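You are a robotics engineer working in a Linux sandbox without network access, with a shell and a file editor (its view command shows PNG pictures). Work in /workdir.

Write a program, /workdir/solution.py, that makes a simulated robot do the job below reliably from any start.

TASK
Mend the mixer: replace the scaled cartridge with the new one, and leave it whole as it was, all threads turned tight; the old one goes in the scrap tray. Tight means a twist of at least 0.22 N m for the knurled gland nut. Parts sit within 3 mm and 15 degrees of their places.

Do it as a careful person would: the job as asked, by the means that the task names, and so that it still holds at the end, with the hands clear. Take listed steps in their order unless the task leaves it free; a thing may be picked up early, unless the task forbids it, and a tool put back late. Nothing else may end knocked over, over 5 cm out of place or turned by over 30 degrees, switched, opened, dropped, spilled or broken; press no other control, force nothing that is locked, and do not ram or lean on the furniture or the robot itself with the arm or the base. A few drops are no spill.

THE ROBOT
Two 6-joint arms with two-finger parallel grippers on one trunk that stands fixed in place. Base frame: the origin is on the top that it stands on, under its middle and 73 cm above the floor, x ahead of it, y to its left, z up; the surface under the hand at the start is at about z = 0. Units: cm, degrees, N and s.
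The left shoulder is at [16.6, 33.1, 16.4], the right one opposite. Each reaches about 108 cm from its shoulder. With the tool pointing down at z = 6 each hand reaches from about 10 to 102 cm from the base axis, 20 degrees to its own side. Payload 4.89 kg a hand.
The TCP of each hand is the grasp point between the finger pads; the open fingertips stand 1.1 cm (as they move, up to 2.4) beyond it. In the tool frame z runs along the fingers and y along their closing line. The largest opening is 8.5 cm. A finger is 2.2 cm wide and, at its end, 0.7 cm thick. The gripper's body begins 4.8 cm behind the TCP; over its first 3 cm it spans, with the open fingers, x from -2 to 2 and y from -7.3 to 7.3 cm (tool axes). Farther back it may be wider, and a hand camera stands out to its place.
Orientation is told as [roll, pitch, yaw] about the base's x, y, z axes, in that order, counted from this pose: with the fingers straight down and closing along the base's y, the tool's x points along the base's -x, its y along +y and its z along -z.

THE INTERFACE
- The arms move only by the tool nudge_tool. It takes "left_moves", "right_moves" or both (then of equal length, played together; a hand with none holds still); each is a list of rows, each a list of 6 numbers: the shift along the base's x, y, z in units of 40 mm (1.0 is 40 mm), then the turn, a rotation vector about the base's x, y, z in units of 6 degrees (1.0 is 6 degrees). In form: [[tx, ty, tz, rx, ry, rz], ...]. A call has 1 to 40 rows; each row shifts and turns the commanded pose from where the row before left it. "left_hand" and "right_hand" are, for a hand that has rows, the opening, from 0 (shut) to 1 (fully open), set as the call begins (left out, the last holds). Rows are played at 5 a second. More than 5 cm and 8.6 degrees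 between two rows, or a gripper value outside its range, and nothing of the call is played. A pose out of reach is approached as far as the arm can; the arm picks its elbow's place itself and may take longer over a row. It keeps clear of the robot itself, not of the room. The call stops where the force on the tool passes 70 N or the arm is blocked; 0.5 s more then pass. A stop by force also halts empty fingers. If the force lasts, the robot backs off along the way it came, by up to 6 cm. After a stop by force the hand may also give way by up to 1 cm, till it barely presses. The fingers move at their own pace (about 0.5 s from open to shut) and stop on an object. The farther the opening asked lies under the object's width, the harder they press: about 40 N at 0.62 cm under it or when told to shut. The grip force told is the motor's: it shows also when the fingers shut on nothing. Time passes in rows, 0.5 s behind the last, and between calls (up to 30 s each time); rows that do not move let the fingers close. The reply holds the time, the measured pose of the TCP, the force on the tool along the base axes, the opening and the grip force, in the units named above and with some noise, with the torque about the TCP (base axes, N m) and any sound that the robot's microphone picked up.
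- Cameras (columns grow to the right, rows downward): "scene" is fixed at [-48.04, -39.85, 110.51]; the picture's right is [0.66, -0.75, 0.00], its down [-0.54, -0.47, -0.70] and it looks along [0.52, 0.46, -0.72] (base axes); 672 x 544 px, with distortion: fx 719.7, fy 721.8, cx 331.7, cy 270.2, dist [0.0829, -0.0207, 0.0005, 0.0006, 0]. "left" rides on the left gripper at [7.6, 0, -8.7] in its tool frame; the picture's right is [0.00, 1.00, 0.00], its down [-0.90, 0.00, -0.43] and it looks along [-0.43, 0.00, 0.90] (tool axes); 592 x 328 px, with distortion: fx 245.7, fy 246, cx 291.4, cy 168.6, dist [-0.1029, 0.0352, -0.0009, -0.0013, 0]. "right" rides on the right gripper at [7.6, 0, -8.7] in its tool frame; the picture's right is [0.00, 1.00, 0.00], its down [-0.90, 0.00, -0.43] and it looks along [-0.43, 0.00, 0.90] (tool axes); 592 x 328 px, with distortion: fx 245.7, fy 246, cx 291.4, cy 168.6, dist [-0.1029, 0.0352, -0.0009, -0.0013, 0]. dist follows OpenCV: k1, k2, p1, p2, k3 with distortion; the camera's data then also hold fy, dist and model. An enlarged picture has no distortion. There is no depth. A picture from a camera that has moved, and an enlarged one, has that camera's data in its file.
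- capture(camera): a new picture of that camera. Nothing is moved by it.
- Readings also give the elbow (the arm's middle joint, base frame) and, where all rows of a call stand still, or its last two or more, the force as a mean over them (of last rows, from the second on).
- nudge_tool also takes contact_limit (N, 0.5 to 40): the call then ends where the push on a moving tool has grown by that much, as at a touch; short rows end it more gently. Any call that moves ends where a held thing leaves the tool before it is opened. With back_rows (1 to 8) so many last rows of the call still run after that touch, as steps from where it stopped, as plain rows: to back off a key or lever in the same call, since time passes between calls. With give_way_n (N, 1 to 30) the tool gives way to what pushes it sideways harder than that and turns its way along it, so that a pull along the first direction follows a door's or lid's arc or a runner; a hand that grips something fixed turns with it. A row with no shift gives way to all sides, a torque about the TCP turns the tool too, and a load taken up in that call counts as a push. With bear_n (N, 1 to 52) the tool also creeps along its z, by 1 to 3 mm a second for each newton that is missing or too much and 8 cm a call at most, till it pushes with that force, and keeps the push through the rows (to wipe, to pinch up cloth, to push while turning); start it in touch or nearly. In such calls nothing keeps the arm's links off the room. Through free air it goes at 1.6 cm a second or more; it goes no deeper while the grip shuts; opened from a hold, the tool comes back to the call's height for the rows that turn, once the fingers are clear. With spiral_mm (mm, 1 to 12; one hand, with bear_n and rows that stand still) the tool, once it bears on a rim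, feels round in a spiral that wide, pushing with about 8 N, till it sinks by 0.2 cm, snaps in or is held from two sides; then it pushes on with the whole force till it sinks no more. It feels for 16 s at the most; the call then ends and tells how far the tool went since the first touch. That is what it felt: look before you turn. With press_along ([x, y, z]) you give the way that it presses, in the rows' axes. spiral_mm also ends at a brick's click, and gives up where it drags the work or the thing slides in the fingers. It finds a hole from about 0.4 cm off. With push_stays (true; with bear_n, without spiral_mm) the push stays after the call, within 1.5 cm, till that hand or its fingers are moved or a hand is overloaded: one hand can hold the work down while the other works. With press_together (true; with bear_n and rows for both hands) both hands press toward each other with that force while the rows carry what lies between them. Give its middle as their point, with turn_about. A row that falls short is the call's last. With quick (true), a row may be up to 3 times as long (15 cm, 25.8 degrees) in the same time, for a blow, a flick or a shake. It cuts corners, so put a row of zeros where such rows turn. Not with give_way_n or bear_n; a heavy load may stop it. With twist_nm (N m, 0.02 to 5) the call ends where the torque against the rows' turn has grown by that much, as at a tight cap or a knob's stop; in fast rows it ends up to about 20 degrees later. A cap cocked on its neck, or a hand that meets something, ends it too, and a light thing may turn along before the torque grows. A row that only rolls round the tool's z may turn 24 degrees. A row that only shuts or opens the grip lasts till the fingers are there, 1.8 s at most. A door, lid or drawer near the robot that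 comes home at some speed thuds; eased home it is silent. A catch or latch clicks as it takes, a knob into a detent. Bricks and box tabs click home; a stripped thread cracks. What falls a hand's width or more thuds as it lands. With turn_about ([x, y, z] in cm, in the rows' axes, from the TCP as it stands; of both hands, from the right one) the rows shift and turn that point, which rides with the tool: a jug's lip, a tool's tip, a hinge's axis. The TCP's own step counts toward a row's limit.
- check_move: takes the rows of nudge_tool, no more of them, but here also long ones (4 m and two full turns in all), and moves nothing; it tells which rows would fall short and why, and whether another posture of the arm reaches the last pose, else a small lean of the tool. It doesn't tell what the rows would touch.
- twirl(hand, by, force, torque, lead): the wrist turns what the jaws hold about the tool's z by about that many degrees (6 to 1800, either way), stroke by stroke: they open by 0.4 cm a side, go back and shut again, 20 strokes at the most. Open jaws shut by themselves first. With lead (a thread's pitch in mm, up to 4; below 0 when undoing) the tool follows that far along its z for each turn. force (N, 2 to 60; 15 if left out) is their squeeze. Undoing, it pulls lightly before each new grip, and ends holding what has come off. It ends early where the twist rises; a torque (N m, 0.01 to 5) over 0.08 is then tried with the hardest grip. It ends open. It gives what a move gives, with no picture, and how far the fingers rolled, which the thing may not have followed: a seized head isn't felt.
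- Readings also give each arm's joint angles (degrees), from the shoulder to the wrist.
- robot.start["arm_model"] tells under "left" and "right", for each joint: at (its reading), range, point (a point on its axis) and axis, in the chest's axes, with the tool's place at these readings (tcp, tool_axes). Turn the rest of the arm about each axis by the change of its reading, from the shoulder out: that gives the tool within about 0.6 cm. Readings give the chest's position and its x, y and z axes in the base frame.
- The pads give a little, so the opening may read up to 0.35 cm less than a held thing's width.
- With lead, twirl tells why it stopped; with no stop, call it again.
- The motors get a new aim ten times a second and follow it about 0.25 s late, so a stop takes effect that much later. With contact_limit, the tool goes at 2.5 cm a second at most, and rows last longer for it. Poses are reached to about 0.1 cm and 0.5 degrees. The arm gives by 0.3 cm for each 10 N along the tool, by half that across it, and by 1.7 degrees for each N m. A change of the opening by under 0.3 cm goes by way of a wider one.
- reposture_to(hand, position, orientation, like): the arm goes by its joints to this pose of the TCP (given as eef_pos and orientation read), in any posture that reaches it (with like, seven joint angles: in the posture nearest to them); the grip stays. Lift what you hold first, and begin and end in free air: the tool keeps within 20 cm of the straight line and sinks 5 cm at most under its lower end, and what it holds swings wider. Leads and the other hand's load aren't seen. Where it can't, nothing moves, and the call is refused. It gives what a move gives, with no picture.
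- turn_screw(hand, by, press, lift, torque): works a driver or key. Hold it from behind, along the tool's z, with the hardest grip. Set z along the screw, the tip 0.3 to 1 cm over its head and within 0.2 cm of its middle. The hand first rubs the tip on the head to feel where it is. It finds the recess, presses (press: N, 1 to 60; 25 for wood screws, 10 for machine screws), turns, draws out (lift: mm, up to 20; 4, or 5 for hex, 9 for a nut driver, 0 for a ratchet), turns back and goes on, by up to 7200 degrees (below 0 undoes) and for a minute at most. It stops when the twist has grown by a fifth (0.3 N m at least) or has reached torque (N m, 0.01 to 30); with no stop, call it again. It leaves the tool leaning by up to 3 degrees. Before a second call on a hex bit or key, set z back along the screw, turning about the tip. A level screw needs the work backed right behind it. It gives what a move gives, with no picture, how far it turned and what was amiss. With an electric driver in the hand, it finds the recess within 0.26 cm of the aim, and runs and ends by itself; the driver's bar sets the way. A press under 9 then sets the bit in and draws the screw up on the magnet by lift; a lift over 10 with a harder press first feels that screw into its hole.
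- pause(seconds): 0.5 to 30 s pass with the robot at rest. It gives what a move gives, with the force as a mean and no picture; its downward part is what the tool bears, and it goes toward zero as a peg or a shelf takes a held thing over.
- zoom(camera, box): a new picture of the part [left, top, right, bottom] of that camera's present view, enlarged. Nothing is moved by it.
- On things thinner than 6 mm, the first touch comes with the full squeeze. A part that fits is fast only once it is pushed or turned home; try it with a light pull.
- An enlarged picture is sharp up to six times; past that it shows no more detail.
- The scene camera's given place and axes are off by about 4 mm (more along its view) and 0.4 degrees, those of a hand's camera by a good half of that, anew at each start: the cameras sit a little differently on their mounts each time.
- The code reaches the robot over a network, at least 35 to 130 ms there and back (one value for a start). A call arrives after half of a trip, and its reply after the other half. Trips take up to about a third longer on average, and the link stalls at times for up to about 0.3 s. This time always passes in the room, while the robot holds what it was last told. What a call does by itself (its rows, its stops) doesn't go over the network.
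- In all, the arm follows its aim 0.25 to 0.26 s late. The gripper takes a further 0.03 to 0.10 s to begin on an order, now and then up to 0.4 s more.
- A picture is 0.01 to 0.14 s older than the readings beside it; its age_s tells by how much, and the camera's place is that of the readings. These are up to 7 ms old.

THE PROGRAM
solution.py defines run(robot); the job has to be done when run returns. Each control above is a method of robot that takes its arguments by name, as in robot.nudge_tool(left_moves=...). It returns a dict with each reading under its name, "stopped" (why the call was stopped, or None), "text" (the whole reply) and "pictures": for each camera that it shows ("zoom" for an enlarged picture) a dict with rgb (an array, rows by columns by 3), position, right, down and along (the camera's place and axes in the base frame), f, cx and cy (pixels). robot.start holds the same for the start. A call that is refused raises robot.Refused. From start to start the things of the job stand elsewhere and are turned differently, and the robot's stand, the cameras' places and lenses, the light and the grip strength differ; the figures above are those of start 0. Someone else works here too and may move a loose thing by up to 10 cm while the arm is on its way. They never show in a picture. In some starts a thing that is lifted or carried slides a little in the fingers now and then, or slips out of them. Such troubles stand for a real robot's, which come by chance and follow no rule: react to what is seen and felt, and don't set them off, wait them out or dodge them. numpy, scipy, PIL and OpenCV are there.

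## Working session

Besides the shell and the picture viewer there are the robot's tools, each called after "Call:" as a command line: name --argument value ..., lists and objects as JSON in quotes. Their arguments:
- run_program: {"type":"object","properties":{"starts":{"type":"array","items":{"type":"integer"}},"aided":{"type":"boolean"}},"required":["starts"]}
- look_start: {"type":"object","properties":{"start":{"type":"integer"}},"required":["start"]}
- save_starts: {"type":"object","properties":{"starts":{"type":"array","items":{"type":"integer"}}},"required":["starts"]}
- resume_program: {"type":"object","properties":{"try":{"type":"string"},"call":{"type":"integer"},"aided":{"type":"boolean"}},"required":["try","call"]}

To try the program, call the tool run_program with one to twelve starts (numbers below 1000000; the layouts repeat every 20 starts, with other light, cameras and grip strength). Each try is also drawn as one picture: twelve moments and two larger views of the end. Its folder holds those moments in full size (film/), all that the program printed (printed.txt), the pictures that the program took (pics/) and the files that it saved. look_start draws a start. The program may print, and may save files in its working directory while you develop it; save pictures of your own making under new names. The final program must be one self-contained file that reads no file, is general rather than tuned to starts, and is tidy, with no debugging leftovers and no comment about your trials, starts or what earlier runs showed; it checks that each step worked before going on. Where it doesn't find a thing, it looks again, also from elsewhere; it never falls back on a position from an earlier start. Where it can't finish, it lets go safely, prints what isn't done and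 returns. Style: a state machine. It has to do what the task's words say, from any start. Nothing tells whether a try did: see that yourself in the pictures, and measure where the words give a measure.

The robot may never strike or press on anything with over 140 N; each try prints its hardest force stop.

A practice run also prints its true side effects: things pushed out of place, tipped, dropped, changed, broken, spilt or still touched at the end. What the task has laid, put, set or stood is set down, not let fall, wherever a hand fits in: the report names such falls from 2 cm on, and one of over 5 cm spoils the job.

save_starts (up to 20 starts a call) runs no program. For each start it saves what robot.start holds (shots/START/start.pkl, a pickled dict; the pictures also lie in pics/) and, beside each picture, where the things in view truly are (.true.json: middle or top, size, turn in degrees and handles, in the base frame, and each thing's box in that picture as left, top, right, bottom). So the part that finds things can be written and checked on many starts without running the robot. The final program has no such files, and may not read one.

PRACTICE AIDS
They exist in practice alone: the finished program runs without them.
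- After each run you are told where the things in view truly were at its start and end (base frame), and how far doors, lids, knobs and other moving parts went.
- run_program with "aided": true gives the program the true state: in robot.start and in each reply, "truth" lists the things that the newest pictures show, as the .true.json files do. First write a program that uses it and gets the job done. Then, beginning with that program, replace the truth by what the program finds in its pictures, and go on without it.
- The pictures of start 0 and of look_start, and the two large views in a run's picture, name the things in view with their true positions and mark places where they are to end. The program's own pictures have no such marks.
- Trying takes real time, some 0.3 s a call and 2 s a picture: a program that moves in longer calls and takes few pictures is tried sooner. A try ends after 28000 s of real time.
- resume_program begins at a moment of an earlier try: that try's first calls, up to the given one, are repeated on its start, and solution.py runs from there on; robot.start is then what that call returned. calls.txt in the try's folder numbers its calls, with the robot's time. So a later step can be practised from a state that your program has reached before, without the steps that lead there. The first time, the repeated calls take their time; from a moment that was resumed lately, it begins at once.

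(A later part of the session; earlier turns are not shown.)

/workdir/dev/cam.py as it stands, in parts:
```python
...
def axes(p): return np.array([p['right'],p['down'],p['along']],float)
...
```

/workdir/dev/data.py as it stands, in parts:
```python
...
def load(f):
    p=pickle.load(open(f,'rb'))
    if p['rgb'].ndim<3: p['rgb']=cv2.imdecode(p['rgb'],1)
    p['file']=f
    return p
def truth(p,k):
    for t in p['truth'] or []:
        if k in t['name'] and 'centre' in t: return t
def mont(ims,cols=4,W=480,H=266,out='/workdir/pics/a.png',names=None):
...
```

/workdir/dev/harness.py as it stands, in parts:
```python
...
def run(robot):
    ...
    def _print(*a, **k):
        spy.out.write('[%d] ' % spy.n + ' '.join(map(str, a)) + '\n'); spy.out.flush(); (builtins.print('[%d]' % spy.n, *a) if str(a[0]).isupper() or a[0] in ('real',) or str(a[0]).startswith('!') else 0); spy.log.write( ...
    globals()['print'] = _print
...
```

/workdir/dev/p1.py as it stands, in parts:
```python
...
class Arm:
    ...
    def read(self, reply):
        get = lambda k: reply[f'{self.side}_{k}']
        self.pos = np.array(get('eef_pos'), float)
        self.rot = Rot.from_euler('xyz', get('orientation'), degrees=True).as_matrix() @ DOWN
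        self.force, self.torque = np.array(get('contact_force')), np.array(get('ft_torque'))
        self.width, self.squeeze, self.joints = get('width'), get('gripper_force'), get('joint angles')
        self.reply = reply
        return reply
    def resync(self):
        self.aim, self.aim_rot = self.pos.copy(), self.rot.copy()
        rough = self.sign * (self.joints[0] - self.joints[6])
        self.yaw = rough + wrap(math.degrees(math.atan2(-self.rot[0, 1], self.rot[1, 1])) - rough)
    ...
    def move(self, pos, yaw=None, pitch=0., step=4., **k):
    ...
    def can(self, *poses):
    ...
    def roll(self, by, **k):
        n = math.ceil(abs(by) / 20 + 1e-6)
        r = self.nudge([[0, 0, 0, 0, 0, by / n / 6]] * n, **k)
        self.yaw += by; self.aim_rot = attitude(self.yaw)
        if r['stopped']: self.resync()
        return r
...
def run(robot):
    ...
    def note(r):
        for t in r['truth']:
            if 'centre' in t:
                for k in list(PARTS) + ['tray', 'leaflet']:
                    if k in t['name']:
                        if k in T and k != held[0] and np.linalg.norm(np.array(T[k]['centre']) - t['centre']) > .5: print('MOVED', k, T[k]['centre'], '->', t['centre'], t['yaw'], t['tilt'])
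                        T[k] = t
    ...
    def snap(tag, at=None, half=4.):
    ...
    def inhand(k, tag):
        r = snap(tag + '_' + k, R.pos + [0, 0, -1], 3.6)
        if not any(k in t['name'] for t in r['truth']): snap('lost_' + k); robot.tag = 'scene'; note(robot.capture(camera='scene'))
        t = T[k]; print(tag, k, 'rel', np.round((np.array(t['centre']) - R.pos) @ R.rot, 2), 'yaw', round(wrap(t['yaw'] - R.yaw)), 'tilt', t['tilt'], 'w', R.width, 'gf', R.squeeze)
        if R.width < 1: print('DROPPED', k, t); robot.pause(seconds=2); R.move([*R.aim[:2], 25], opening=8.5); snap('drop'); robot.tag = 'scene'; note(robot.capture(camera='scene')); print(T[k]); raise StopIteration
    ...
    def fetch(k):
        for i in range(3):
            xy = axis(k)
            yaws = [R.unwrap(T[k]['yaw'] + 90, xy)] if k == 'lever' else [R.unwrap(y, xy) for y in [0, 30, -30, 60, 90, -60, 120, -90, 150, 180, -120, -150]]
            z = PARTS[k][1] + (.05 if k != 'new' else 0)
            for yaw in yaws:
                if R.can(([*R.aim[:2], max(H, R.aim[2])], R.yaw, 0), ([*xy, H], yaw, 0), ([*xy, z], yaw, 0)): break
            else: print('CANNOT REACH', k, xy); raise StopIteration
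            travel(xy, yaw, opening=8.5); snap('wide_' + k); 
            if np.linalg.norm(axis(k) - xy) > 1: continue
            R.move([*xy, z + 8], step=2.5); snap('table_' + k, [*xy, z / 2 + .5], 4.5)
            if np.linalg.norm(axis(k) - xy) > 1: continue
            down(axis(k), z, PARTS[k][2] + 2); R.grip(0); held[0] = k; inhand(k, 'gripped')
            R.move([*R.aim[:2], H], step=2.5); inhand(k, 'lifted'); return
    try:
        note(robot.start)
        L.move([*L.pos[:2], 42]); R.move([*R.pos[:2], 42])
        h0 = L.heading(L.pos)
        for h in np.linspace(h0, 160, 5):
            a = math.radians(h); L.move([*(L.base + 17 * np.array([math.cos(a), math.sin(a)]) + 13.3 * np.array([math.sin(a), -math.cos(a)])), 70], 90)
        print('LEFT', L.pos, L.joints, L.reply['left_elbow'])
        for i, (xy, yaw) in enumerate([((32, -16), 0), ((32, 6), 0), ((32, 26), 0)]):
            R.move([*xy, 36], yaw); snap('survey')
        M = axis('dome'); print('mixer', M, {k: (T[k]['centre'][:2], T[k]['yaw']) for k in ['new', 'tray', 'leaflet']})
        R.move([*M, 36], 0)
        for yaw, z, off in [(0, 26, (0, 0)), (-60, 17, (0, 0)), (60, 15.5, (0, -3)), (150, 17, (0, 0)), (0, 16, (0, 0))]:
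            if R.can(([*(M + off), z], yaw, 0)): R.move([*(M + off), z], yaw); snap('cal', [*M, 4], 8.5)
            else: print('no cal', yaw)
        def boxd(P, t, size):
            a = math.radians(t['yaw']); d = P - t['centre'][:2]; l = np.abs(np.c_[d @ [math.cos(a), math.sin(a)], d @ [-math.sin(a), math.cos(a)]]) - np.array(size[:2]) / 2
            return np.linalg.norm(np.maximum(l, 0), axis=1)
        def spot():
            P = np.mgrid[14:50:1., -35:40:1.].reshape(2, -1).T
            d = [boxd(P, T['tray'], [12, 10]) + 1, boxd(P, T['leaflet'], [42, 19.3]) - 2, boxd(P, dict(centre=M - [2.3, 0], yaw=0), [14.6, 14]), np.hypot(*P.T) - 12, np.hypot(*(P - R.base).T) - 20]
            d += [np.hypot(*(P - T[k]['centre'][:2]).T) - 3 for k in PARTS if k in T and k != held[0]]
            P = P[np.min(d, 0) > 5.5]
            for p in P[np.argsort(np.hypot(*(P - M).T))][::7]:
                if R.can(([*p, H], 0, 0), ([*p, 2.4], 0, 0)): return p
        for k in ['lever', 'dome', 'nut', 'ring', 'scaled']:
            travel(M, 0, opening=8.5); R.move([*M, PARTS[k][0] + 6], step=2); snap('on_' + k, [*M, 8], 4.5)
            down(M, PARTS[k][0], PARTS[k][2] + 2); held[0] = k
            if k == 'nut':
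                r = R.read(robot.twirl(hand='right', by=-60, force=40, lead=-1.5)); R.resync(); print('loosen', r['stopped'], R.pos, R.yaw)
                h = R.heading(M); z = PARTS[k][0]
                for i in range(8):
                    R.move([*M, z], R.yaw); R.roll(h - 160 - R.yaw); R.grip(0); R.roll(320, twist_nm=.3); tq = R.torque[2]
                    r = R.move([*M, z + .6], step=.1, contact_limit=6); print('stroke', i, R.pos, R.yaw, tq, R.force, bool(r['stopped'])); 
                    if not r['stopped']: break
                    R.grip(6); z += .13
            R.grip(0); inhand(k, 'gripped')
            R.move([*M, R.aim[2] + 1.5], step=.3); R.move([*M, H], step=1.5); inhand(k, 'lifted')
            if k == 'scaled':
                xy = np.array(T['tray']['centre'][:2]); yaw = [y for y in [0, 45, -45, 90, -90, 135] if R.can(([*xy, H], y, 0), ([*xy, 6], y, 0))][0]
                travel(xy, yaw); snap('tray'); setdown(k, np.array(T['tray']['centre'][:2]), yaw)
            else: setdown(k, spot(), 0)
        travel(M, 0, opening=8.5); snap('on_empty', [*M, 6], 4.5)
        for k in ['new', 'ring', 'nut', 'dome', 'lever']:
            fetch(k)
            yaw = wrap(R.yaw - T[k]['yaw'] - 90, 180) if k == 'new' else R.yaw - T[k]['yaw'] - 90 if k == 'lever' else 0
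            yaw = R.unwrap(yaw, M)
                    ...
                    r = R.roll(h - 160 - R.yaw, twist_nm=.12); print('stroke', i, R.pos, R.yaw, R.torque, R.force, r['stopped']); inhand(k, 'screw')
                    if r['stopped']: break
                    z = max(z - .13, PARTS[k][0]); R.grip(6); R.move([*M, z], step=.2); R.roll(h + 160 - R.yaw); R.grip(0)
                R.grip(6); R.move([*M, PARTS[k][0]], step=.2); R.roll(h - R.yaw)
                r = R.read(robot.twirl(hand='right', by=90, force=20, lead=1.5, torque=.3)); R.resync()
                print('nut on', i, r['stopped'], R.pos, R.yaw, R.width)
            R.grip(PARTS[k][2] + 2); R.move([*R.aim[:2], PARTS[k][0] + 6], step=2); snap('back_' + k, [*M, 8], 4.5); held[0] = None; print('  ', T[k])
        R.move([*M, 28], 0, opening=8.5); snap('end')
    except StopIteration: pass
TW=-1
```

View /workdir/pics/a.png

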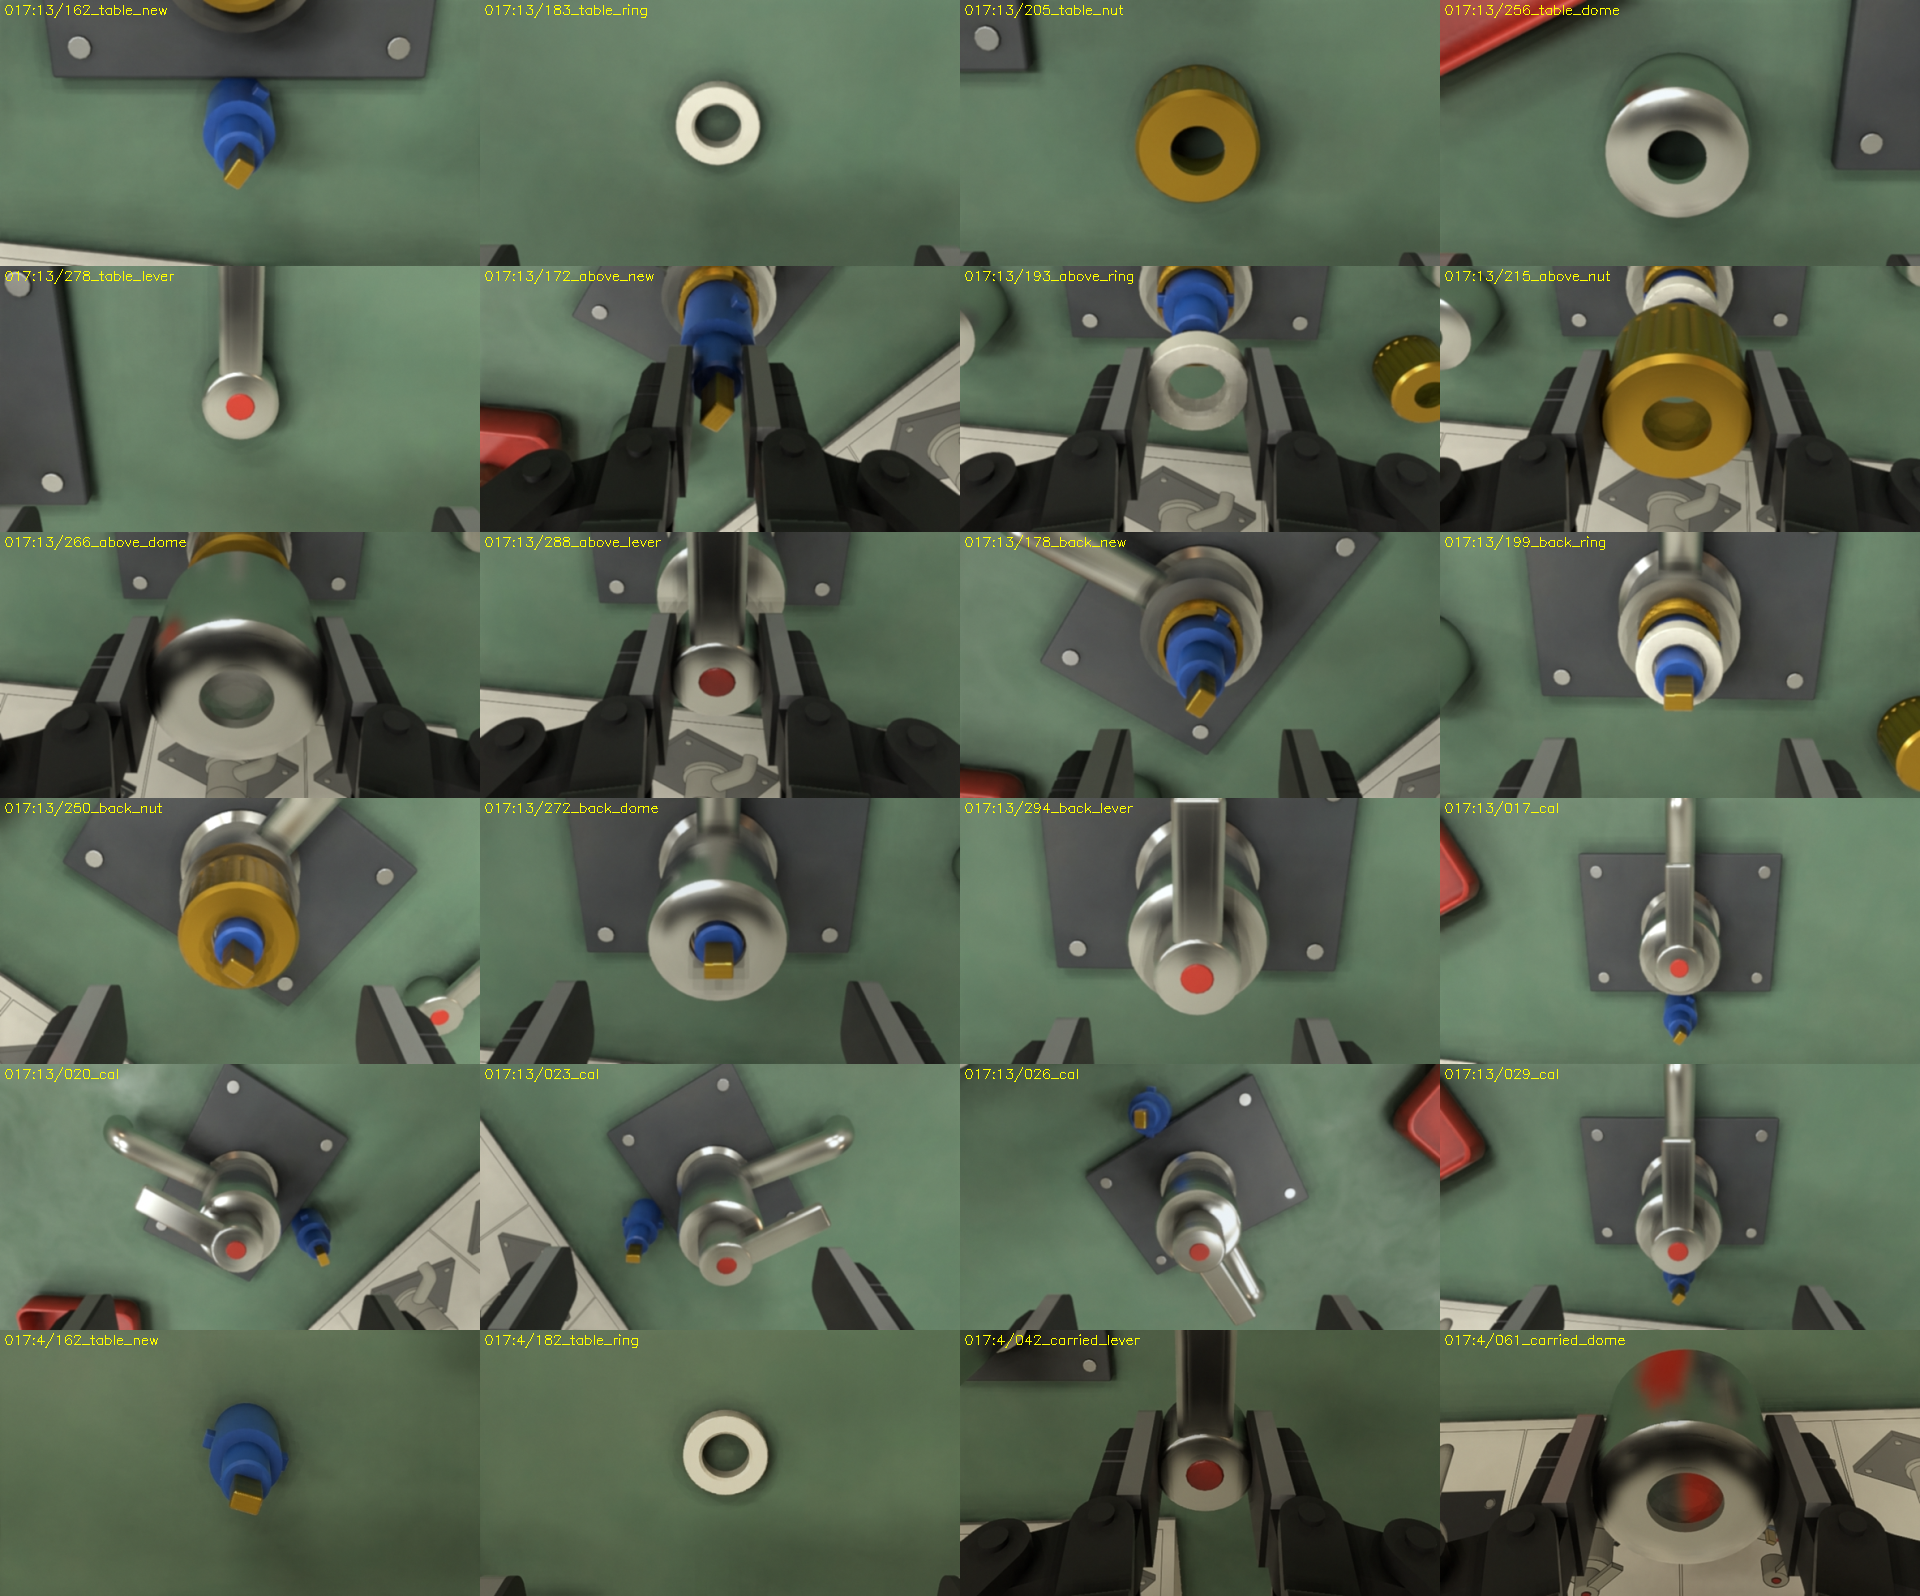

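```bash
cd /workdir && cat > src/10_geometry.py <<'E'
"""Mend the mixer: strip it, change its cartridge and build it up again.

Lengths are in cm, angles in degrees, poses are 4 x 4 matrices in the base frame.
"""
import math
from dataclasses import dataclass
from functools import cached_property

import cv2
import numpy as np
from scipy.optimize import least_squares
from scipy.spatial.transform import Rotation

UP = np.array([0., 0., 1.])


# ---------------------------------------------------------------- geometry

def turn(axes, *angles):
    return Rotation.from_euler(axes, angles if len(angles) > 1 else angles[0], degrees=True).as_matrix()


def frame(position=(0, 0, 0), rotation=np.eye(3)):
    pose = np.eye(4)
    pose[:3, :3], pose[:3, 3] = rotation, position
    return pose


def apply(pose, points):
    return np.asarray(points, float) @ pose[:3, :3].T + pose[:3, 3]


def inverse(pose):
    return np.linalg.inv(pose)


def unit(vectors):
    vectors = np.asarray(vectors, float)
    return vectors / (np.linalg.norm(vectors, axis=-1, keepdims=True) + 1e-12)


def wrap(angle, period=360.):
    return (angle + period / 2) % period - period / 2


def bearing(vector):
    return math.degrees(math.atan2(vector[1], vector[0]))


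def towards(angle):
    return np.array([math.cos(math.radians(angle)), math.sin(math.radians(angle)), 0.])


def angle_between(a, b):
    return math.degrees(math.acos(np.clip(unit(a) @ unit(b), -1, 1)))


def at_height(point, z):
    return np.array([point[0], point[1], z], float)


def apart(a, b):
    """Distance between two points as seen from above."""
    return math.hypot(a[0] - b[0], a[1] - b[1])


def grid(xs, ys):
    x, y = np.meshgrid(xs, ys, indexing='ij')
    return np.stack([x, y, np.zeros(x.shape)], -1)


E
cat > src/20_shapes.py <<'E'
# ---------------------------------------------------------------- shapes

class Shape:
    """A turned body with blocks on it, which knows the edges that a camera sees of it.

    profile: (radius, height) corners, anticlockwise; blocks: (middle, size) pairs;
    marks: (radius, height) of circles painted on faces that look up.
    """
    CELL, FACETS, SPACING = .02, 60, .15

    def __init__(self, profile=(), blocks=(), marks=()):
        self.profile = np.array(profile, float).reshape(-1, 2)
        self.blocks = [(np.array(middle, float), np.array(size, float) / 2) for middle, size in blocks]
        edges = [*self._turned_edges(), *self._block_edges(), *(self._circle(mark, (0, 1), (0, 1), True) for mark in marks)]
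        self.points, self.tangents, self.left, self.right, self.sharp = (np.concatenate(column) for column in zip(*edges))
        self.low, self.high = self.points.min(0), self.points.max(0)
        self.section = np.zeros((600, 200), np.uint8)
        if len(self.profile):
            cv2.fillPoly(self.section, [np.int32(self.profile / self.CELL + (0, 10))], 1)
            self.section = cv2.erode(self.section, np.ones((5, 5)))

    def _revolve(self, vector, shift=0.):
        angles = (np.arange(self.FACETS) + shift) * 2 * np.pi / self.FACETS
        return np.c_[vector[0] * np.cos(angles), vector[0] * np.sin(angles), np.full(self.FACETS, vector[1])]

    def _circle(self, corner, left, right, sharp):
        along = self._revolve(corner, .5) - self._revolve(corner, -.5)
        return self._revolve(corner), along, self._revolve(left), self._revolve(right), np.full(self.FACETS, sharp)

    def _turned_edges(self):
        sides = np.roll(self.profile, -1, 0) - self.profile
        normals = unit(sides[:, ::-1] * (1, -1))
        for i, (corner, side, normal) in enumerate(zip(self.profile, sides, normals)):
            if corner[0] > 0:
                yield self._circle(corner, normals[i - 1], normal, normals[i - 1] @ normal < .75)
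            if abs(normal[0]) > .5 and corner[0] > 0:
                count = math.ceil(np.linalg.norm(side) / self.SPACING)
                for k in range(count):
                    yield (self._revolve(corner + side * (k + .5) / count), self._revolve(side / count),
                           self._revolve(normal, -.5), self._revolve(normal, .5), np.zeros(self.FACETS, bool))

    def _block_edges(self):
        for middle, half in self.blocks:
            for a, b, c in (np.roll(np.eye(3), k, 0) for k in range(3)):
                count = int(np.clip(2 * (half @ a) / self.SPACING, 2, 40))
                steps = (2 * np.arange(count)[:, None] + 1) / count - 1
                for left, right in ((b, c), (b, -c), (-b, c), (-b, -c)):
                    yield (middle + half * (steps * a + left + right),
                           *(np.tile(v, (count, 1)) for v in (2 * half * a / count, left, right)), np.ones(count, bool))

    def holds(self, points):
        rows = np.clip(points[..., 2] / self.CELL + 10, 0, len(self.section) - 1).astype(int)
        columns = np.minimum(np.hypot(points[..., 0], points[..., 1]) / self.CELL, self.section.shape[1] - 1).astype(int)
        inside = self.section[rows, columns] > 0
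        for middle, half in self.blocks:
            inside |= (np.abs(points - middle) < half - 2 * self.CELL).all(-1)
        return inside

    def hides(self, pose, points, eye, depth=6.):
        """Which points have this shape within some depth before them, as seen from the eye."""
        local = inverse(pose)
        points, eye = apply(local, points), apply(local, eye)
        steps = depth * np.linspace(0, 1, 36)[:, None] ** 1.6
        return self.holds(points[:, None] + steps * unit(eye - points)[:, None]).any(1)

    def outline(self, pose, eye):
        """Points and tangents of the edges seen from the eye."""
        sight = apply(inverse(pose), eye) - self.points
        left, right = (sight * self.left).sum(1) > 0, (sight * self.right).sum(1) > 0
        chosen = (left != right) | (self.sharp & left)
        points, tangents = apply(pose, self.points[chosen]), self.tangents[chosen] @ pose[:3, :3].T
        seen = ~self.hides(pose, points, eye)
        return points[seen], tangents[seen]


def shoulder(radius, top, rounding):
    """The corners of a rounded upper rim."""
    return [(radius - rounding * (1 - math.cos(a)), top - rounding * (1 - math.sin(a))) for a in np.linspace(0, np.pi / 2, 5)]


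def disc(radius):
    return Shape(marks=[(radius, 0)])


E
cat > src/30_vision.py <<'E'
# ---------------------------------------------------------------- pictures

FINGERTIPS = ((0, 1., 2.6, 4.7, 6.5, 8.5), (2.4, 2.43, 2.39, 2.16, 1.77, 1.1))
HAND_CAMERA = frame((7.55, 0, -8.68), turn('YZ', -25.5, 90))
PICTURE = {'size': (592, 328)}


def fingertip(opening):
    """How far the fingertips stand beyond the TCP."""
    return float(np.interp(opening, *FINGERTIPS))


def sample(image, pixels):
    pixels = np.asarray(pixels, np.float32)
    flat = pixels.reshape(-1, pixels.shape[-2], 2)
    return cv2.remap(image, flat, None, cv2.INTER_LINEAR).reshape(pixels.shape[:-1] + image.shape[2:])


class View:
    """A picture of the hand camera, freed of distortion, with the pose of the tool that took it."""

    def __init__(self, picture, tool, opening, mount):
        self.f, self.middle = picture['f'], np.array([picture['cx'], picture['cy']])
        self.tool, self.opening, self.rgb = tool, opening, picture['rgb']
        self.remount(mount)
        if 'dist' in picture:
            lens = lambda fy: np.array([[self.f, 0, self.middle[0]], [0, fy, self.middle[1]], [0, 0, 1]])
            self.rgb = cv2.undistort(self.rgb, lens(picture['fy']), np.array(picture['dist'], float), None, lens(self.f))
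        self.size = np.array(self.rgb.shape[1::-1])
        self._blurred = {}

    def remount(self, mount):
        camera = self.tool @ mount
        self.eye, self.axes = camera[:3, 3], camera[:3, :3]

    def project(self, points):
        local = (points - self.eye) @ self.axes
        return self.middle + self.f * local[..., :2] / np.maximum(local[..., 2:], .1)

    def scale(self, point):
        """Pixels to the cm at a point."""
        return self.f / max((point - self.eye) @ self.axes[:, 2], .1)

    def on_level(self, pixels, z):
        local = (np.asarray(pixels, float) - self.middle) / self.f
        rays = local @ self.axes[:, :2].T + self.axes[:, 2]
        return self.eye + rays * (z - self.eye[2]) / np.minimum(rays[..., 2:], -.05)

    def shows(self, points):
        """Which points lie in the picture and not behind the fingers."""
        pixels = self.project(points)
        inside = ((pixels > 3) & (pixels < self.size - 4)).all(-1)
        local = inverse(self.tool)
        eye = apply(local, self.eye)
        rays = apply(local, points) - eye
        share = 1 / np.maximum(1, np.maximum(rays[..., 2] / (fingertip(self.opening) + .1 - eye[2]), rays[..., 0] / (-1.2 - eye[0])))
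        passing = eye + rays * share[..., None]
        return inside & ~((passing[..., 0] < 1.25) & (np.abs(passing[..., 1]) > self.opening / 2 - .03))

    @cached_property
    def edges(self):
        """Thin edges: each pixel holds strength * (cos, sin) of twice the direction across its edge."""
        image = cv2.GaussianBlur(np.log(self.rgb.astype(np.float32) + 25), (0, 0), 1.)
        dx, dy = cv2.Sobel(image, -1, 1, 0) / 8, cv2.Sobel(image, -1, 0, 1) / 8
        best = np.argmax(dx * dx + dy * dy, 2)[..., None]
        dx, dy = np.take_along_axis(dx, best, 2)[..., 0], np.take_along_axis(dy, best, 2)[..., 0]
        size = np.hypot(dx, dy) + 1e-6
        faint = max(2.5 * float(np.median(size)), .006)
        thin = cv2.Canny(np.int16(dx * 1e4), np.int16(dy * 1e4), faint * 1e4, faint * 1.6e4, L2gradient=True) > 0
        strength = thin / (size * (size + faint))
        return np.dstack([(dx * dx - dy * dy) * strength, 2 * dx * dy * strength])

    def edge_strength(self, pixels, normals, blur):
        """Near 1 where an edge with that normal runs through the pixel, 0 where none is within the blur."""
        if blur not in self._blurred:
            self._blurred[blur] = cv2.GaussianBlur(self.edges, (0, 0), blur) * np.float32(blur * math.sqrt(2 * np.pi))
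        found = sample(self._blurred[blur], pixels)
        x, y = normals[..., 0], normals[..., 1]
        return np.clip(found[..., 0] * (x * x - y * y) + found[..., 1] * 2 * x * y, 0, 1)

    def outline(self, shape, pose, others=()):
        """A shape's edges in this picture: points, pixels, normals and the share of each in the whole outline."""
        points, tangents = shape.outline(pose, self.eye)
        along = self.project(points + tangents) - self.project(points)
        lengths = np.linalg.norm(along, axis=1)
        shown = self.shows(points)
        for other in others:
            shown &= ~other[0].hides(other[1], points, self.eye)
        shares = lengths[shown] / max(lengths[shown].sum(), .6 * lengths.sum(), 1e-6)
        return points[shown], self.project(points[shown]), unit(along[shown, ::-1] * (1, -1)), shares


def match(shape, pose, view, others=()):
    """How much of a shape's outline the picture bears out, from 0 to 1."""
    points, pixels, normals, shares = view.outline(shape, pose, others)
    return float(view.edge_strength(pixels, normals, 1.5) @ shares) if len(points) else 0.


def sweep(shape, pose, view, shifts, blur):
    """The rough match of a shape at each of some shifts from a pose."""
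    points, _, normals, shares = view.outline(shape, pose)
    if len(points) < 8:
        return np.zeros(len(shifts))
    every = math.ceil(len(points) / 120)
    pixels = view.project(points[::every] + shifts[:, None])
    return view.edge_strength(pixels, normals[::every], blur) @ shares[::every] * every


def settle(shape, pose, views, freedom, reach=.15, axes=np.eye(3), others=()):
    """Draws a shape's outline onto the edges within reach of it.

    freedom: how far the pose may be off, as three shifts along and three turns about the axes.
    """
    slack = np.array(freedom, float) * np.repeat([1, np.pi / 180], 3)
    used = np.zeros(6)
    steps = np.linspace(-2.5, 2.5, 21)
    for progress in np.r_[np.linspace(0, 1, 8), 1, 1]:
        pivot = apply(pose, (0, 0, (shape.low[2] + shape.high[2]) / 2))
        normal_matrix, pull = np.eye(6), -used
        for view in views:
            points, pixels, normals, shares = view.outline(shape, pose, others)
            if len(points) < 8:
                continue
            blur = max(reach * view.scale(pivot), 1.5) ** (1 - progress) * 1.5 ** progress
            found = view.edge_strength(pixels[:, None] + blur * steps[:, None] * normals[:, None], normals[:, None], .8)
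            found = found * np.exp(-steps ** 2 / 2)
            weights = 150 * shares * np.minimum(found.sum(1) * blur / 8, 1) / blur ** 2
            offsets = blur * (found @ steps) / (found.sum(1) + 1e-6)
            depth = (points - view.eye) @ view.axes[:, 2]
            slope = np.c_[view.f * normals, -((pixels - view.middle) * normals).sum(1)] @ view.axes.T / depth[:, None]
            jacobian = np.c_[slope @ axes, np.cross(points - pivot, slope) @ axes] * slack
            normal_matrix = normal_matrix + jacobian.T @ (jacobian * weights[:, None])
            pull = pull + jacobian.T @ (weights * offsets)
        step = np.linalg.solve(normal_matrix, pull)
        used = used + step
        shift, spin = (step * slack).reshape(2, 3) @ axes.T
        pose = frame(pivot + shift, Rotation.from_rotvec(spin).as_matrix()) @ frame(-pivot) @ pose
    return pose


E
cat > dev/lib.py <<'E'
import sys,glob; sys.path.insert(0,'/workdir/dev')
from data import *
for _f in sorted(glob.glob('/workdir/src/[1-4]*.py')): exec(compile(open(_f).read(),_f,'exec'))
np.set_printoptions(precision=2,suppress=True,linewidth=200)
def toolof(p):
    st=p['state']; return frame(st['right_eef_pos'],turn('xyz',*st['right_orientation'])@np.diag([-1.,1,-1]))
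try: MOUNTS=pickle.load(open('/workdir/dev/mounts.pkl','rb'))
except: MOUNTS={}
def view(f,mount=None):
    p=load(f); v=View(p,toolof(p),p['state']['right_width'],MOUNTS.get(f.split('/')[-2],HAND_CAMERA) if mount is None else mount); v.p=p; return v
def tpose(t,h=None):
    y=t['yaw']+90; c=np.array(t['centre'],float)
    if 'lever' in t['name']: c=c+1.95*towards(y)
    c[2]-=t['size'][2]/2
    return frame(c,turn('z',y))
def draw(v,shape,pose,im=None,col=(255,0,255),k=2):
    if im is None: im=cv2.resize(v.rgb,None,fx=k,fy=k,interpolation=cv2.INTER_CUBIC)
    k=im.shape[1]/v.rgb.shape[1]
    for u in v.outline(shape,pose)[1]: cv2.circle(im,tuple(np.int32(((u+.5)*k-.5)*16)),14,col,-1,cv2.LINE_AA,4)
    return im
def crop(v,im,pose,half=3.5,z=1.5):
    k=im.shape[1]/v.rgb.shape[1]; c=apply(pose,(0,0,z)); u=v.project(c)*k; r=int(half*v.scale(c)*k)
    return cv2.getRectSubPix(im,(2*r,2*r),tuple(map(float,u)))
RUNS=sorted(glob.glob('/workdir/runs/01[67]_*'))
E
cat > dev/ba.py <<'E'
from lib import *
import time
print(HAND_CAMERA)
SC=disc(.4);DOT=disc(.45); OBS=[]; t0=time.time(); rad=[]
G=grid(*[np.arange(-.8,.81,.08)]*2).reshape(-1,3)
for ri,r in enumerate(RUNS):
    for f in sorted(glob.glob(r+'/*_cal.pkl')):
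        v=view(f,HAND_CAMERA); M=at_height(truth(v.p,'dome')['centre'],0)
        for k,P in enumerate([(3.8,5.8,.8),(3.8,-5.8,.8),(-3.8,5.8,.8),(-3.8,-5.8,.8),(0,0,11.1)]):
            sh=DOT if k==4 else SC; p=frame(M+P); s=sweep(sh,p,v,G,1.5); p=frame(M+P+G[s.argmax()])
            p=settle(sh,p,[v],(.3,.3,0,0,0,0),.08); m=match(sh,p,v)
            if m>.62: OBS.append((ri,v,k,M,v.project(p[:3,3]),m)); rad.append((k==4,[match(disc(x),p,v) for x in np.arange(.36,.5,.02)]))
print(len(OBS),time.time()-t0,np.percentile([o[-1] for o in OBS],[5,25,50,95]))
for d in (0,1): print(np.mean([x[1] for x in rad if x[0]==d],0))
n=len(RUNS)
def mount(x): return HAND_CAMERA@frame(x[:3],Rotation.from_rotvec(x[3:6],degrees=True).as_matrix())
def res(x):
    g=x[:5]; R=x[5:].reshape(n,10); ms=[mount(r) for r in R]; out=[]
    for ri,v,k,M,u,m in OBS:
        v.remount(ms[ri]); P=[(g[0],g[1],g[2]),(g[0],-g[1],g[2]),(-g[0],g[1],g[2]),(-g[0],-g[1],g[2]),(g[4]+R[ri,8],R[ri,9],g[3])][k]
        out+=list((v.project(M+P+[*R[ri,6:8],0])-u)/.4)
    return np.r_[out,(R/[.25,.25,.25,.25,.25,.25,.2,.2,.05,.05]).ravel()]
s=least_squares(res,np.r_[3.8,5.8,.8,11.1,0,np.zeros(10*n)],loss='soft_l1')
print(s.x[:5].round(3)); print(s.x[5:].reshape(n,10)); print(np.percentile(np.abs(s.fun[:2*len(OBS)])*.4,[50,90,99,100]))
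pickle.dump({r.split('/')[-1]:mount(x) for r,x in zip(RUNS,s.x[5:].reshape(n,10))},open('/workdir/dev/mounts.pkl','wb'))
E
python3 dev/ba.py
```

```text
[[ 0.   -0.9  -0.43  7.55]
 [ 1.    0.    0.    0.  ]
 [ 0.   -0.43  0.9  -8.68]
 [ 0.    0.    0.    1.  ]]
328 16.13559055328369 [0.82 0.88 0.9  0.94]
[0.87 0.9  0.9  0.88 0.82 0.75 0.65 0.55]
[0.25 0.38 0.53 0.69 0.82 0.9  0.92 0.89]
[ 3.8   5.79  0.99 11.18 -0.08]
[[ 0.02  0.08  0.18  0.27  0.19 -0.05 -0.01 -0.01  0.01  0.01]
 [ 0.01 -0.3  -0.58 -0.04 -0.05  0.04 -0.   -0.02 -0.    0.01]
 [ 0.07 -0.11 -0.15  0.06 -0.12  0.21 -0.01  0.    0.    0.01]
 [-0.18  0.03  0.1   0.04  0.08  0.01  0.02  0.01 -0.01  0.  ]
 [-0.08  0.07 -0.03 -0.28  0.03  0.1  -0.01 -0.01 -0.    0.01]
 [ 0.09 -0.06  0.28  0.05  0.03 -0.1  -0.01 -0.   -0.01  0.01]
 [-0.08  0.17  0.08  0.04 -0.11 -0.05 -0.01 -0.02  0.    0.02]
 [-0.11  0.12  0.32 -0.39  0.04 -0.02 -0.02  0.01 -0.   -0.01]
 [ 0.16  0.07 -0.49 -0.08 -0.32  0.17 -0.   -0.01 -0.    0.01]
 [-0.12  0.06  0.58  0.2  -0.1   0.06 -0.   -0.01  0.    0.01]
 [-0.19  0.06 -0.23 -0.03 -0.15  0.03 -0.   -0.   -0.    0.01]
 [-0.05  0.24 -0.16  0.18  0.07  0.01 -0.01 -0.01 -0.    0.02]
 [ 0.03 -0.08 -0.09 -0.18  0.14 -0.09 -0.01  0.01  0.    0.01]
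 [-0.16  0.06  0.44 -0.09 -0.13 -0.03 -0.01 -0.01  0.    0.01]
 [ 0.    0.13 -0.21 -0.14  0.25 -0.06 -0.01 -0.01  0.01  0.01]]
[0.15 0.44 0.81 1.04]
```

```bash
cd /workdir && cat > dev/sh.py <<'E'
from lib import *
D=dict(ring=dict(ri=.875,ro=1.45,h=.8),
 nut=dict(ri=.9,ro=2.03,h=3.,c=.15,t=.4,rb=1.6),
 dome=dict(ri=.95,ro=2.35,h=3.9,c=.7,t=.2,rb=2.15),
 lever=dict(ro=1.3,h=2.1,c=.15,dot=.475,dz=2.2,L=5.2,w=1.4,z0=1.5,z1=2.05),
 new=dict(rb=1.25,hb=3.2,rn=.8,hn=5.,h=6.4,sx=.6,sy=.9,span=3.1,lw=.45,l0=1.45,l1=2.))
def make(k,d=None):
    d=type('D',(),d or D[k])
    if k=='ring': return Shape([(d.ri,0),(d.ro,0),(d.ro,d.h),(d.ri,d.h)])
    if k=='nut': return Shape([(d.rb,0),(d.ro,0),(d.ro,d.h-d.c),(d.ro-d.c,d.h),(d.ri,d.h),(d.ri,d.h-d.t),(d.rb,d.h-d.t)])
    if k=='dome': return Shape([(d.rb,0),(d.ro,0),*shoulder(d.ro,d.h,d.c),(d.ri,d.h),(d.ri,d.h-d.t),(d.rb-.5,d.h-d.t),(d.rb,d.h-d.t-.5)])
    if k=='lever': return Shape([(0,0),(d.ro,0),*shoulder(d.ro,d.h,d.c),(0,d.h)],[((-(d.L+1)/2,0,(d.z0+d.z1)/2),(d.L-1,d.w,d.z1-d.z0))],[(d.dot,d.dz)])
    return Shape([(0,0),(d.rb,0),(d.rb,d.hb),(d.rn,d.hb),(d.rn,d.hn),(0,d.hn)],[((0,0,(d.hn+d.h)/2),(d.sx,d.sy,d.h-d.hn)),((0,0,(d.l0+d.l1)/2),(d.lw,d.span,d.l1-d.l0))])
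if __name__=='__main__':
    ims=[];names=[]
    for k in D:
        sh=make(k)
        for r,tag in [('016_start2','table'),('017_start9','table'),('017_start9','gripped'),('017_start5','back')]:
            f=sorted(glob.glob(f'/workdir/runs/{r}/*_{tag}_{k}.pkl'))[-1]; v=view(f); t=truth(v.p,k); p0=tpose(t)
            p0[2,3]=0 if tag!='back' else dict(ring=7.2,nut=5.4,dome=5,lever=9,new=4)[k]
            p=settle(sh,p0,[v],(.3,.3,0,0,0,5)); ims.append(crop(v,draw(v,sh,p,k=3),p,3.3 if k in('dome','lever','new') else 2.6,sh.high[2]*.6)); names.append(f'{tag} {match(sh,p,v):.2f} {p[:2,3]-p0[:2,3]}')
    mont(ims,4,400,400,names=names)
E
python3 dev/sh.py
```

```text
(no output)
```

View /workdir/pics/a.png

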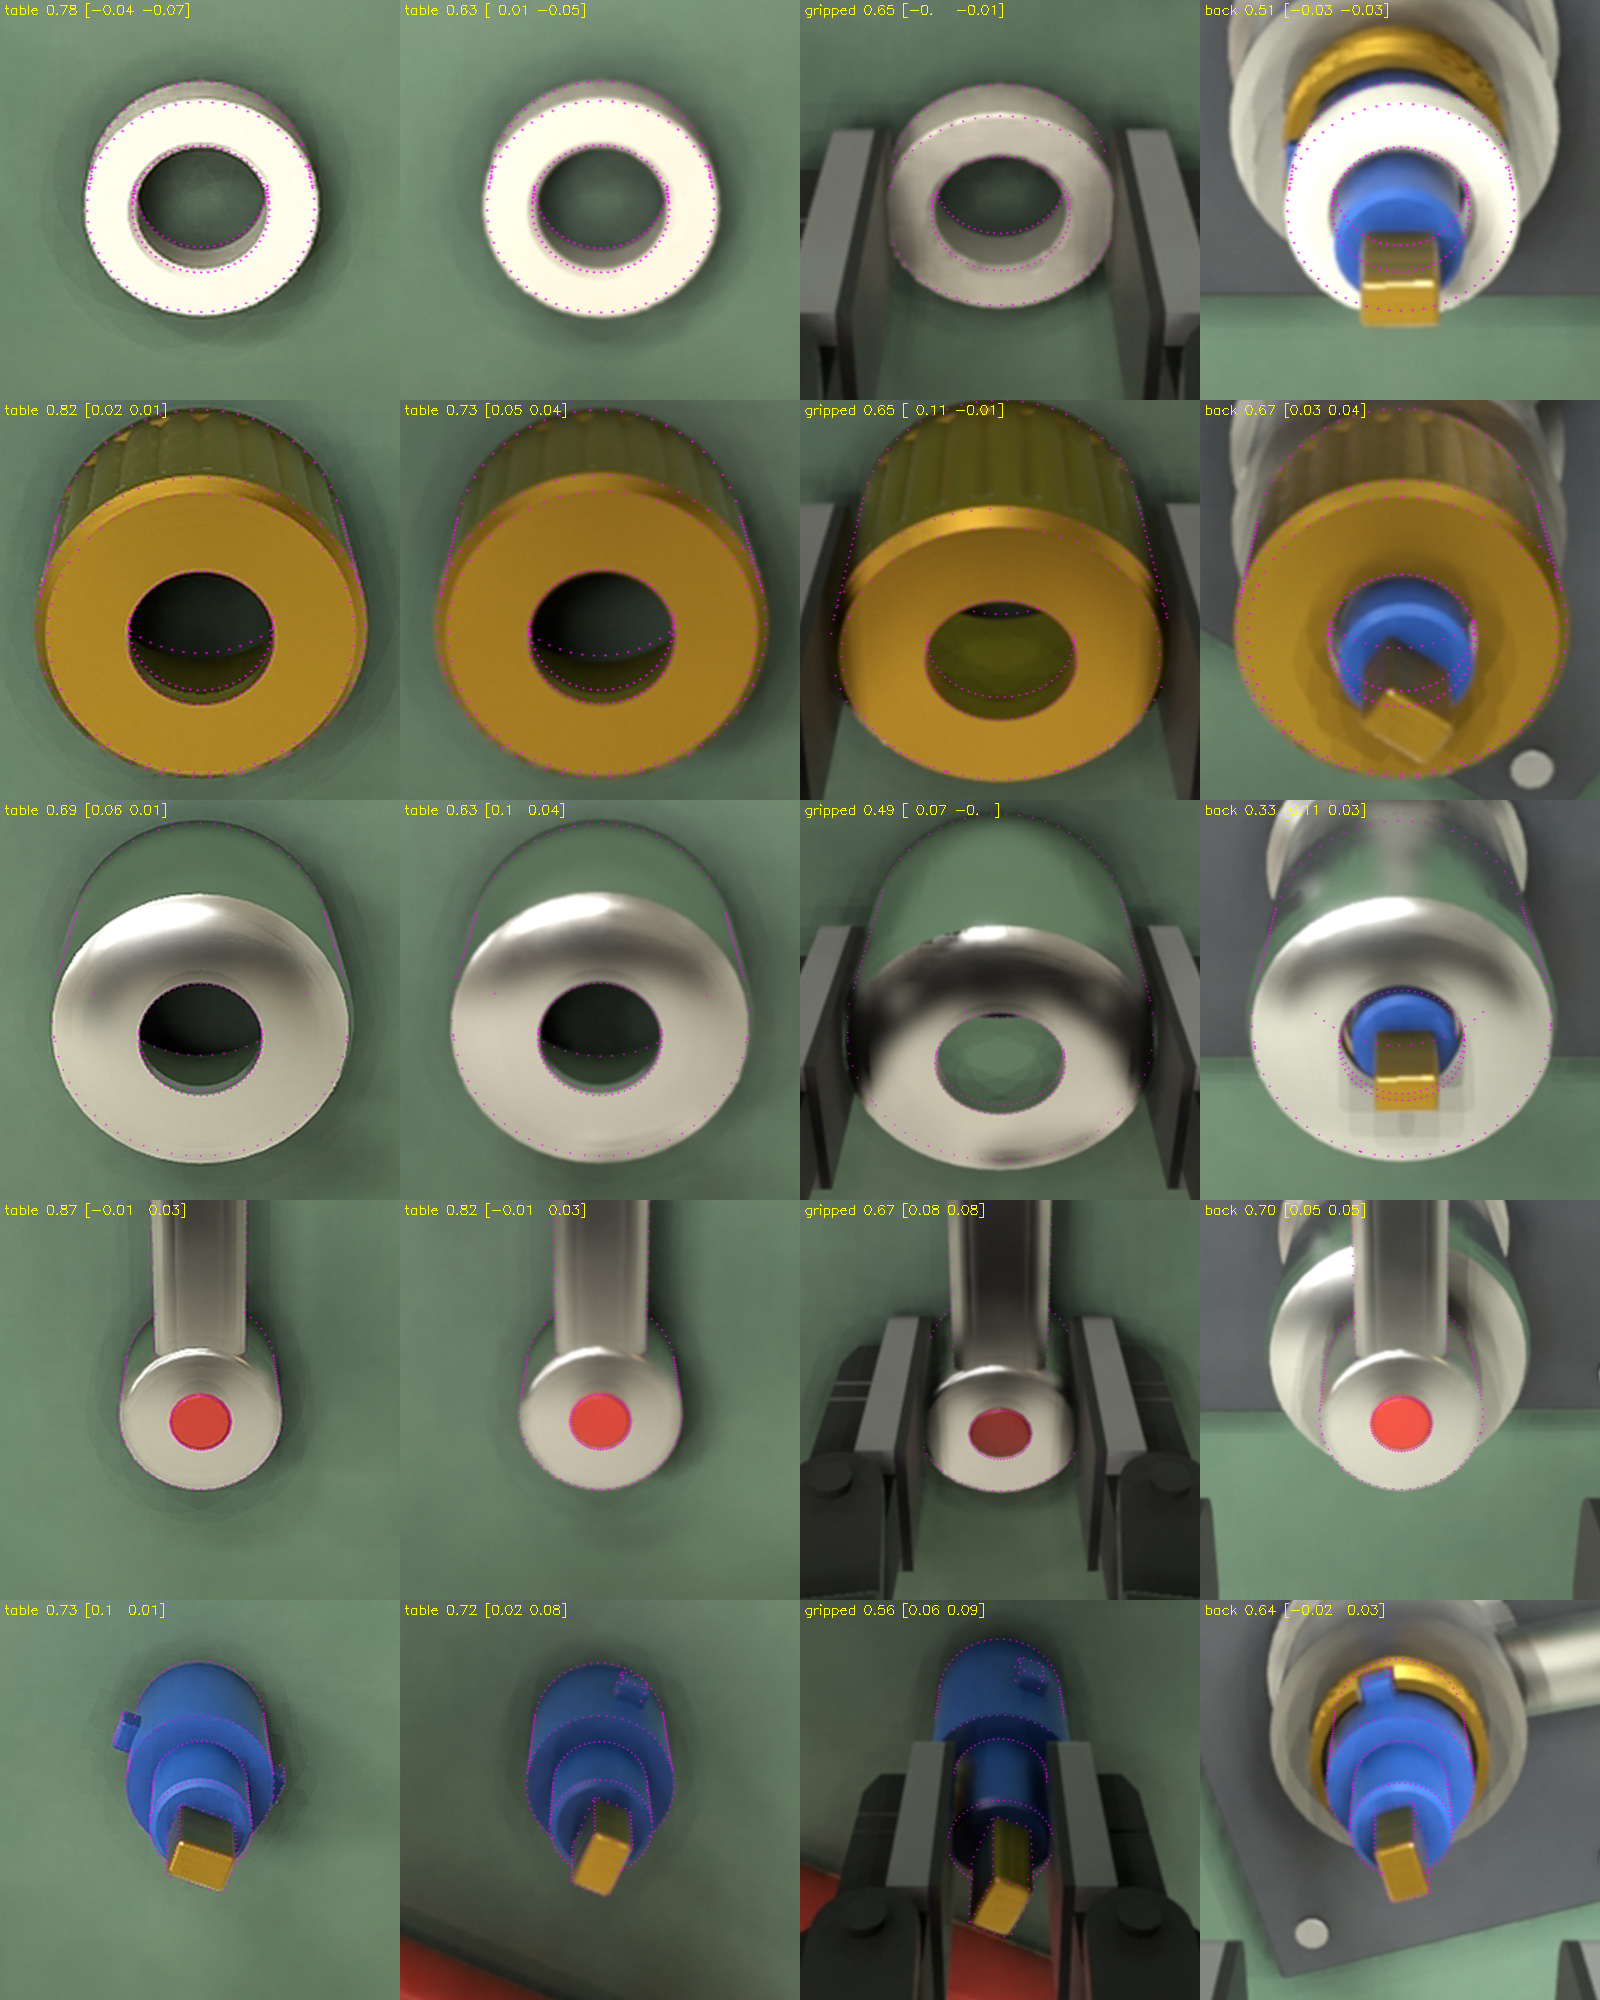

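```bash
cd /workdir && python3 - <<'E'
s=open('dev/p1.py').read()
a=s.index("        for k in ['lever', 'dome', 'nut', 'ring', 'scaled']:")
b=s.index("    except StopIteration")
body=s[a:b]
body=body[:body.index("            if k == 'scaled':")]
body=body.replace("snap('on_' + k, [*M, 8], 4.5)","").replace("inhand(k, 'gripped')","").replace("; inhand(k, 'lifted')","")
body+='''            drop(k, M, spot())
            if np.hypot(*(np.array(T[k]['centre'][:2]) - M)) < 3 and T[k]['centre'][2] > 4: break
        fetch('new'); p = R.aim[:2].copy(); drop('new', p, M)
'''
pre='''        rng = np.random.default_rng(int(M[0] * 1000 + M[1] * 10 + abs(T['tray']['yaw'])))
        def drop(k, a, b):
            u = rng.choice([.25, .5, .75, 1, 1]) if k != 'new' else rng.choice([0, .3, .6]); p = a + (b - a) * u
            R.move([*p, H - 1], R.yaw if k == 'new' else 0); robot.tag = 'x'
            r = R.move([*(p + (b - a) * .2 * rng.integers(2)), H - 1], step=1, opening=R.width + .35); h = [l for l in r['text'].split('\\n') if 'heard' in l]
            r = robot.pause(seconds=3); h += [l for l in r['text'].split('\\n') if 'heard' in l]
            R.resync(); R.move([*p, 26], opening=8.5); r = snap('dropwide_' + k)
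            if not any(k in t['name'] for t in r['truth']):
                R.move([*p, 40], 150); snap('dropwide_' + k); robot.tag = 'scene'; note(robot.capture(camera='scene'))
            c = T[k]['centre']
            for yaw in (0, 100):
                if R.can(([*c[:2], 30], yaw, 0), ([*c[:2], 16], yaw, 0)) and boxd(np.array([c[:2]]), T['leaflet'], [42, 19.3])[0] > 6:
                    R.move([*R.aim[:2], 30]); R.move([*c[:2], 30], yaw); R.move([*c[:2], 16]); snap('dropped_' + k, c, 5)
            R.move([*R.aim[:2], 30]); R.move([*M, 30], 0)
            print('DROP', k, 'u', u, 'from', np.round(p - M, 1), 'to', np.round(np.array(T[k]['centre'][:2]) - M, 1), T[k]['centre'][2], 'tilt', T[k]['tilt'], 'went', round(float(np.hypot(*(np.array(c[:2]) - p))), 1), 'then', round(float(np.hypot(*(np.array(c[:2]) - T[k]['centre'][:2]))), 1), ''.join(h)[7:30]); held[0] = None
'''
s=s[:a]+pre+body+s[b:]
s=s.replace("print('LEFT'","print('left'").replace("print('MOVED'","print('moved'")
s=s.replace("""[((32, -16), 0), ((32, 6), 0), ((32, 26), 0)]""","""[((34, -18), 0), ((30, -18), 180), ((30, 6), 180), ((30, 28), 180), ((30, 22), 0)]""").replace("R.move([*xy, 36], yaw); snap('survey')","R.move([*xy, 38], yaw); snap('survey')")
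open('dev/p2.py','w').write(s)
E
cat dev/p2.py dev/harness.py | sed "s/a\[0\] in ('real',) or //" > solution.py
```

```text
(no output)
```

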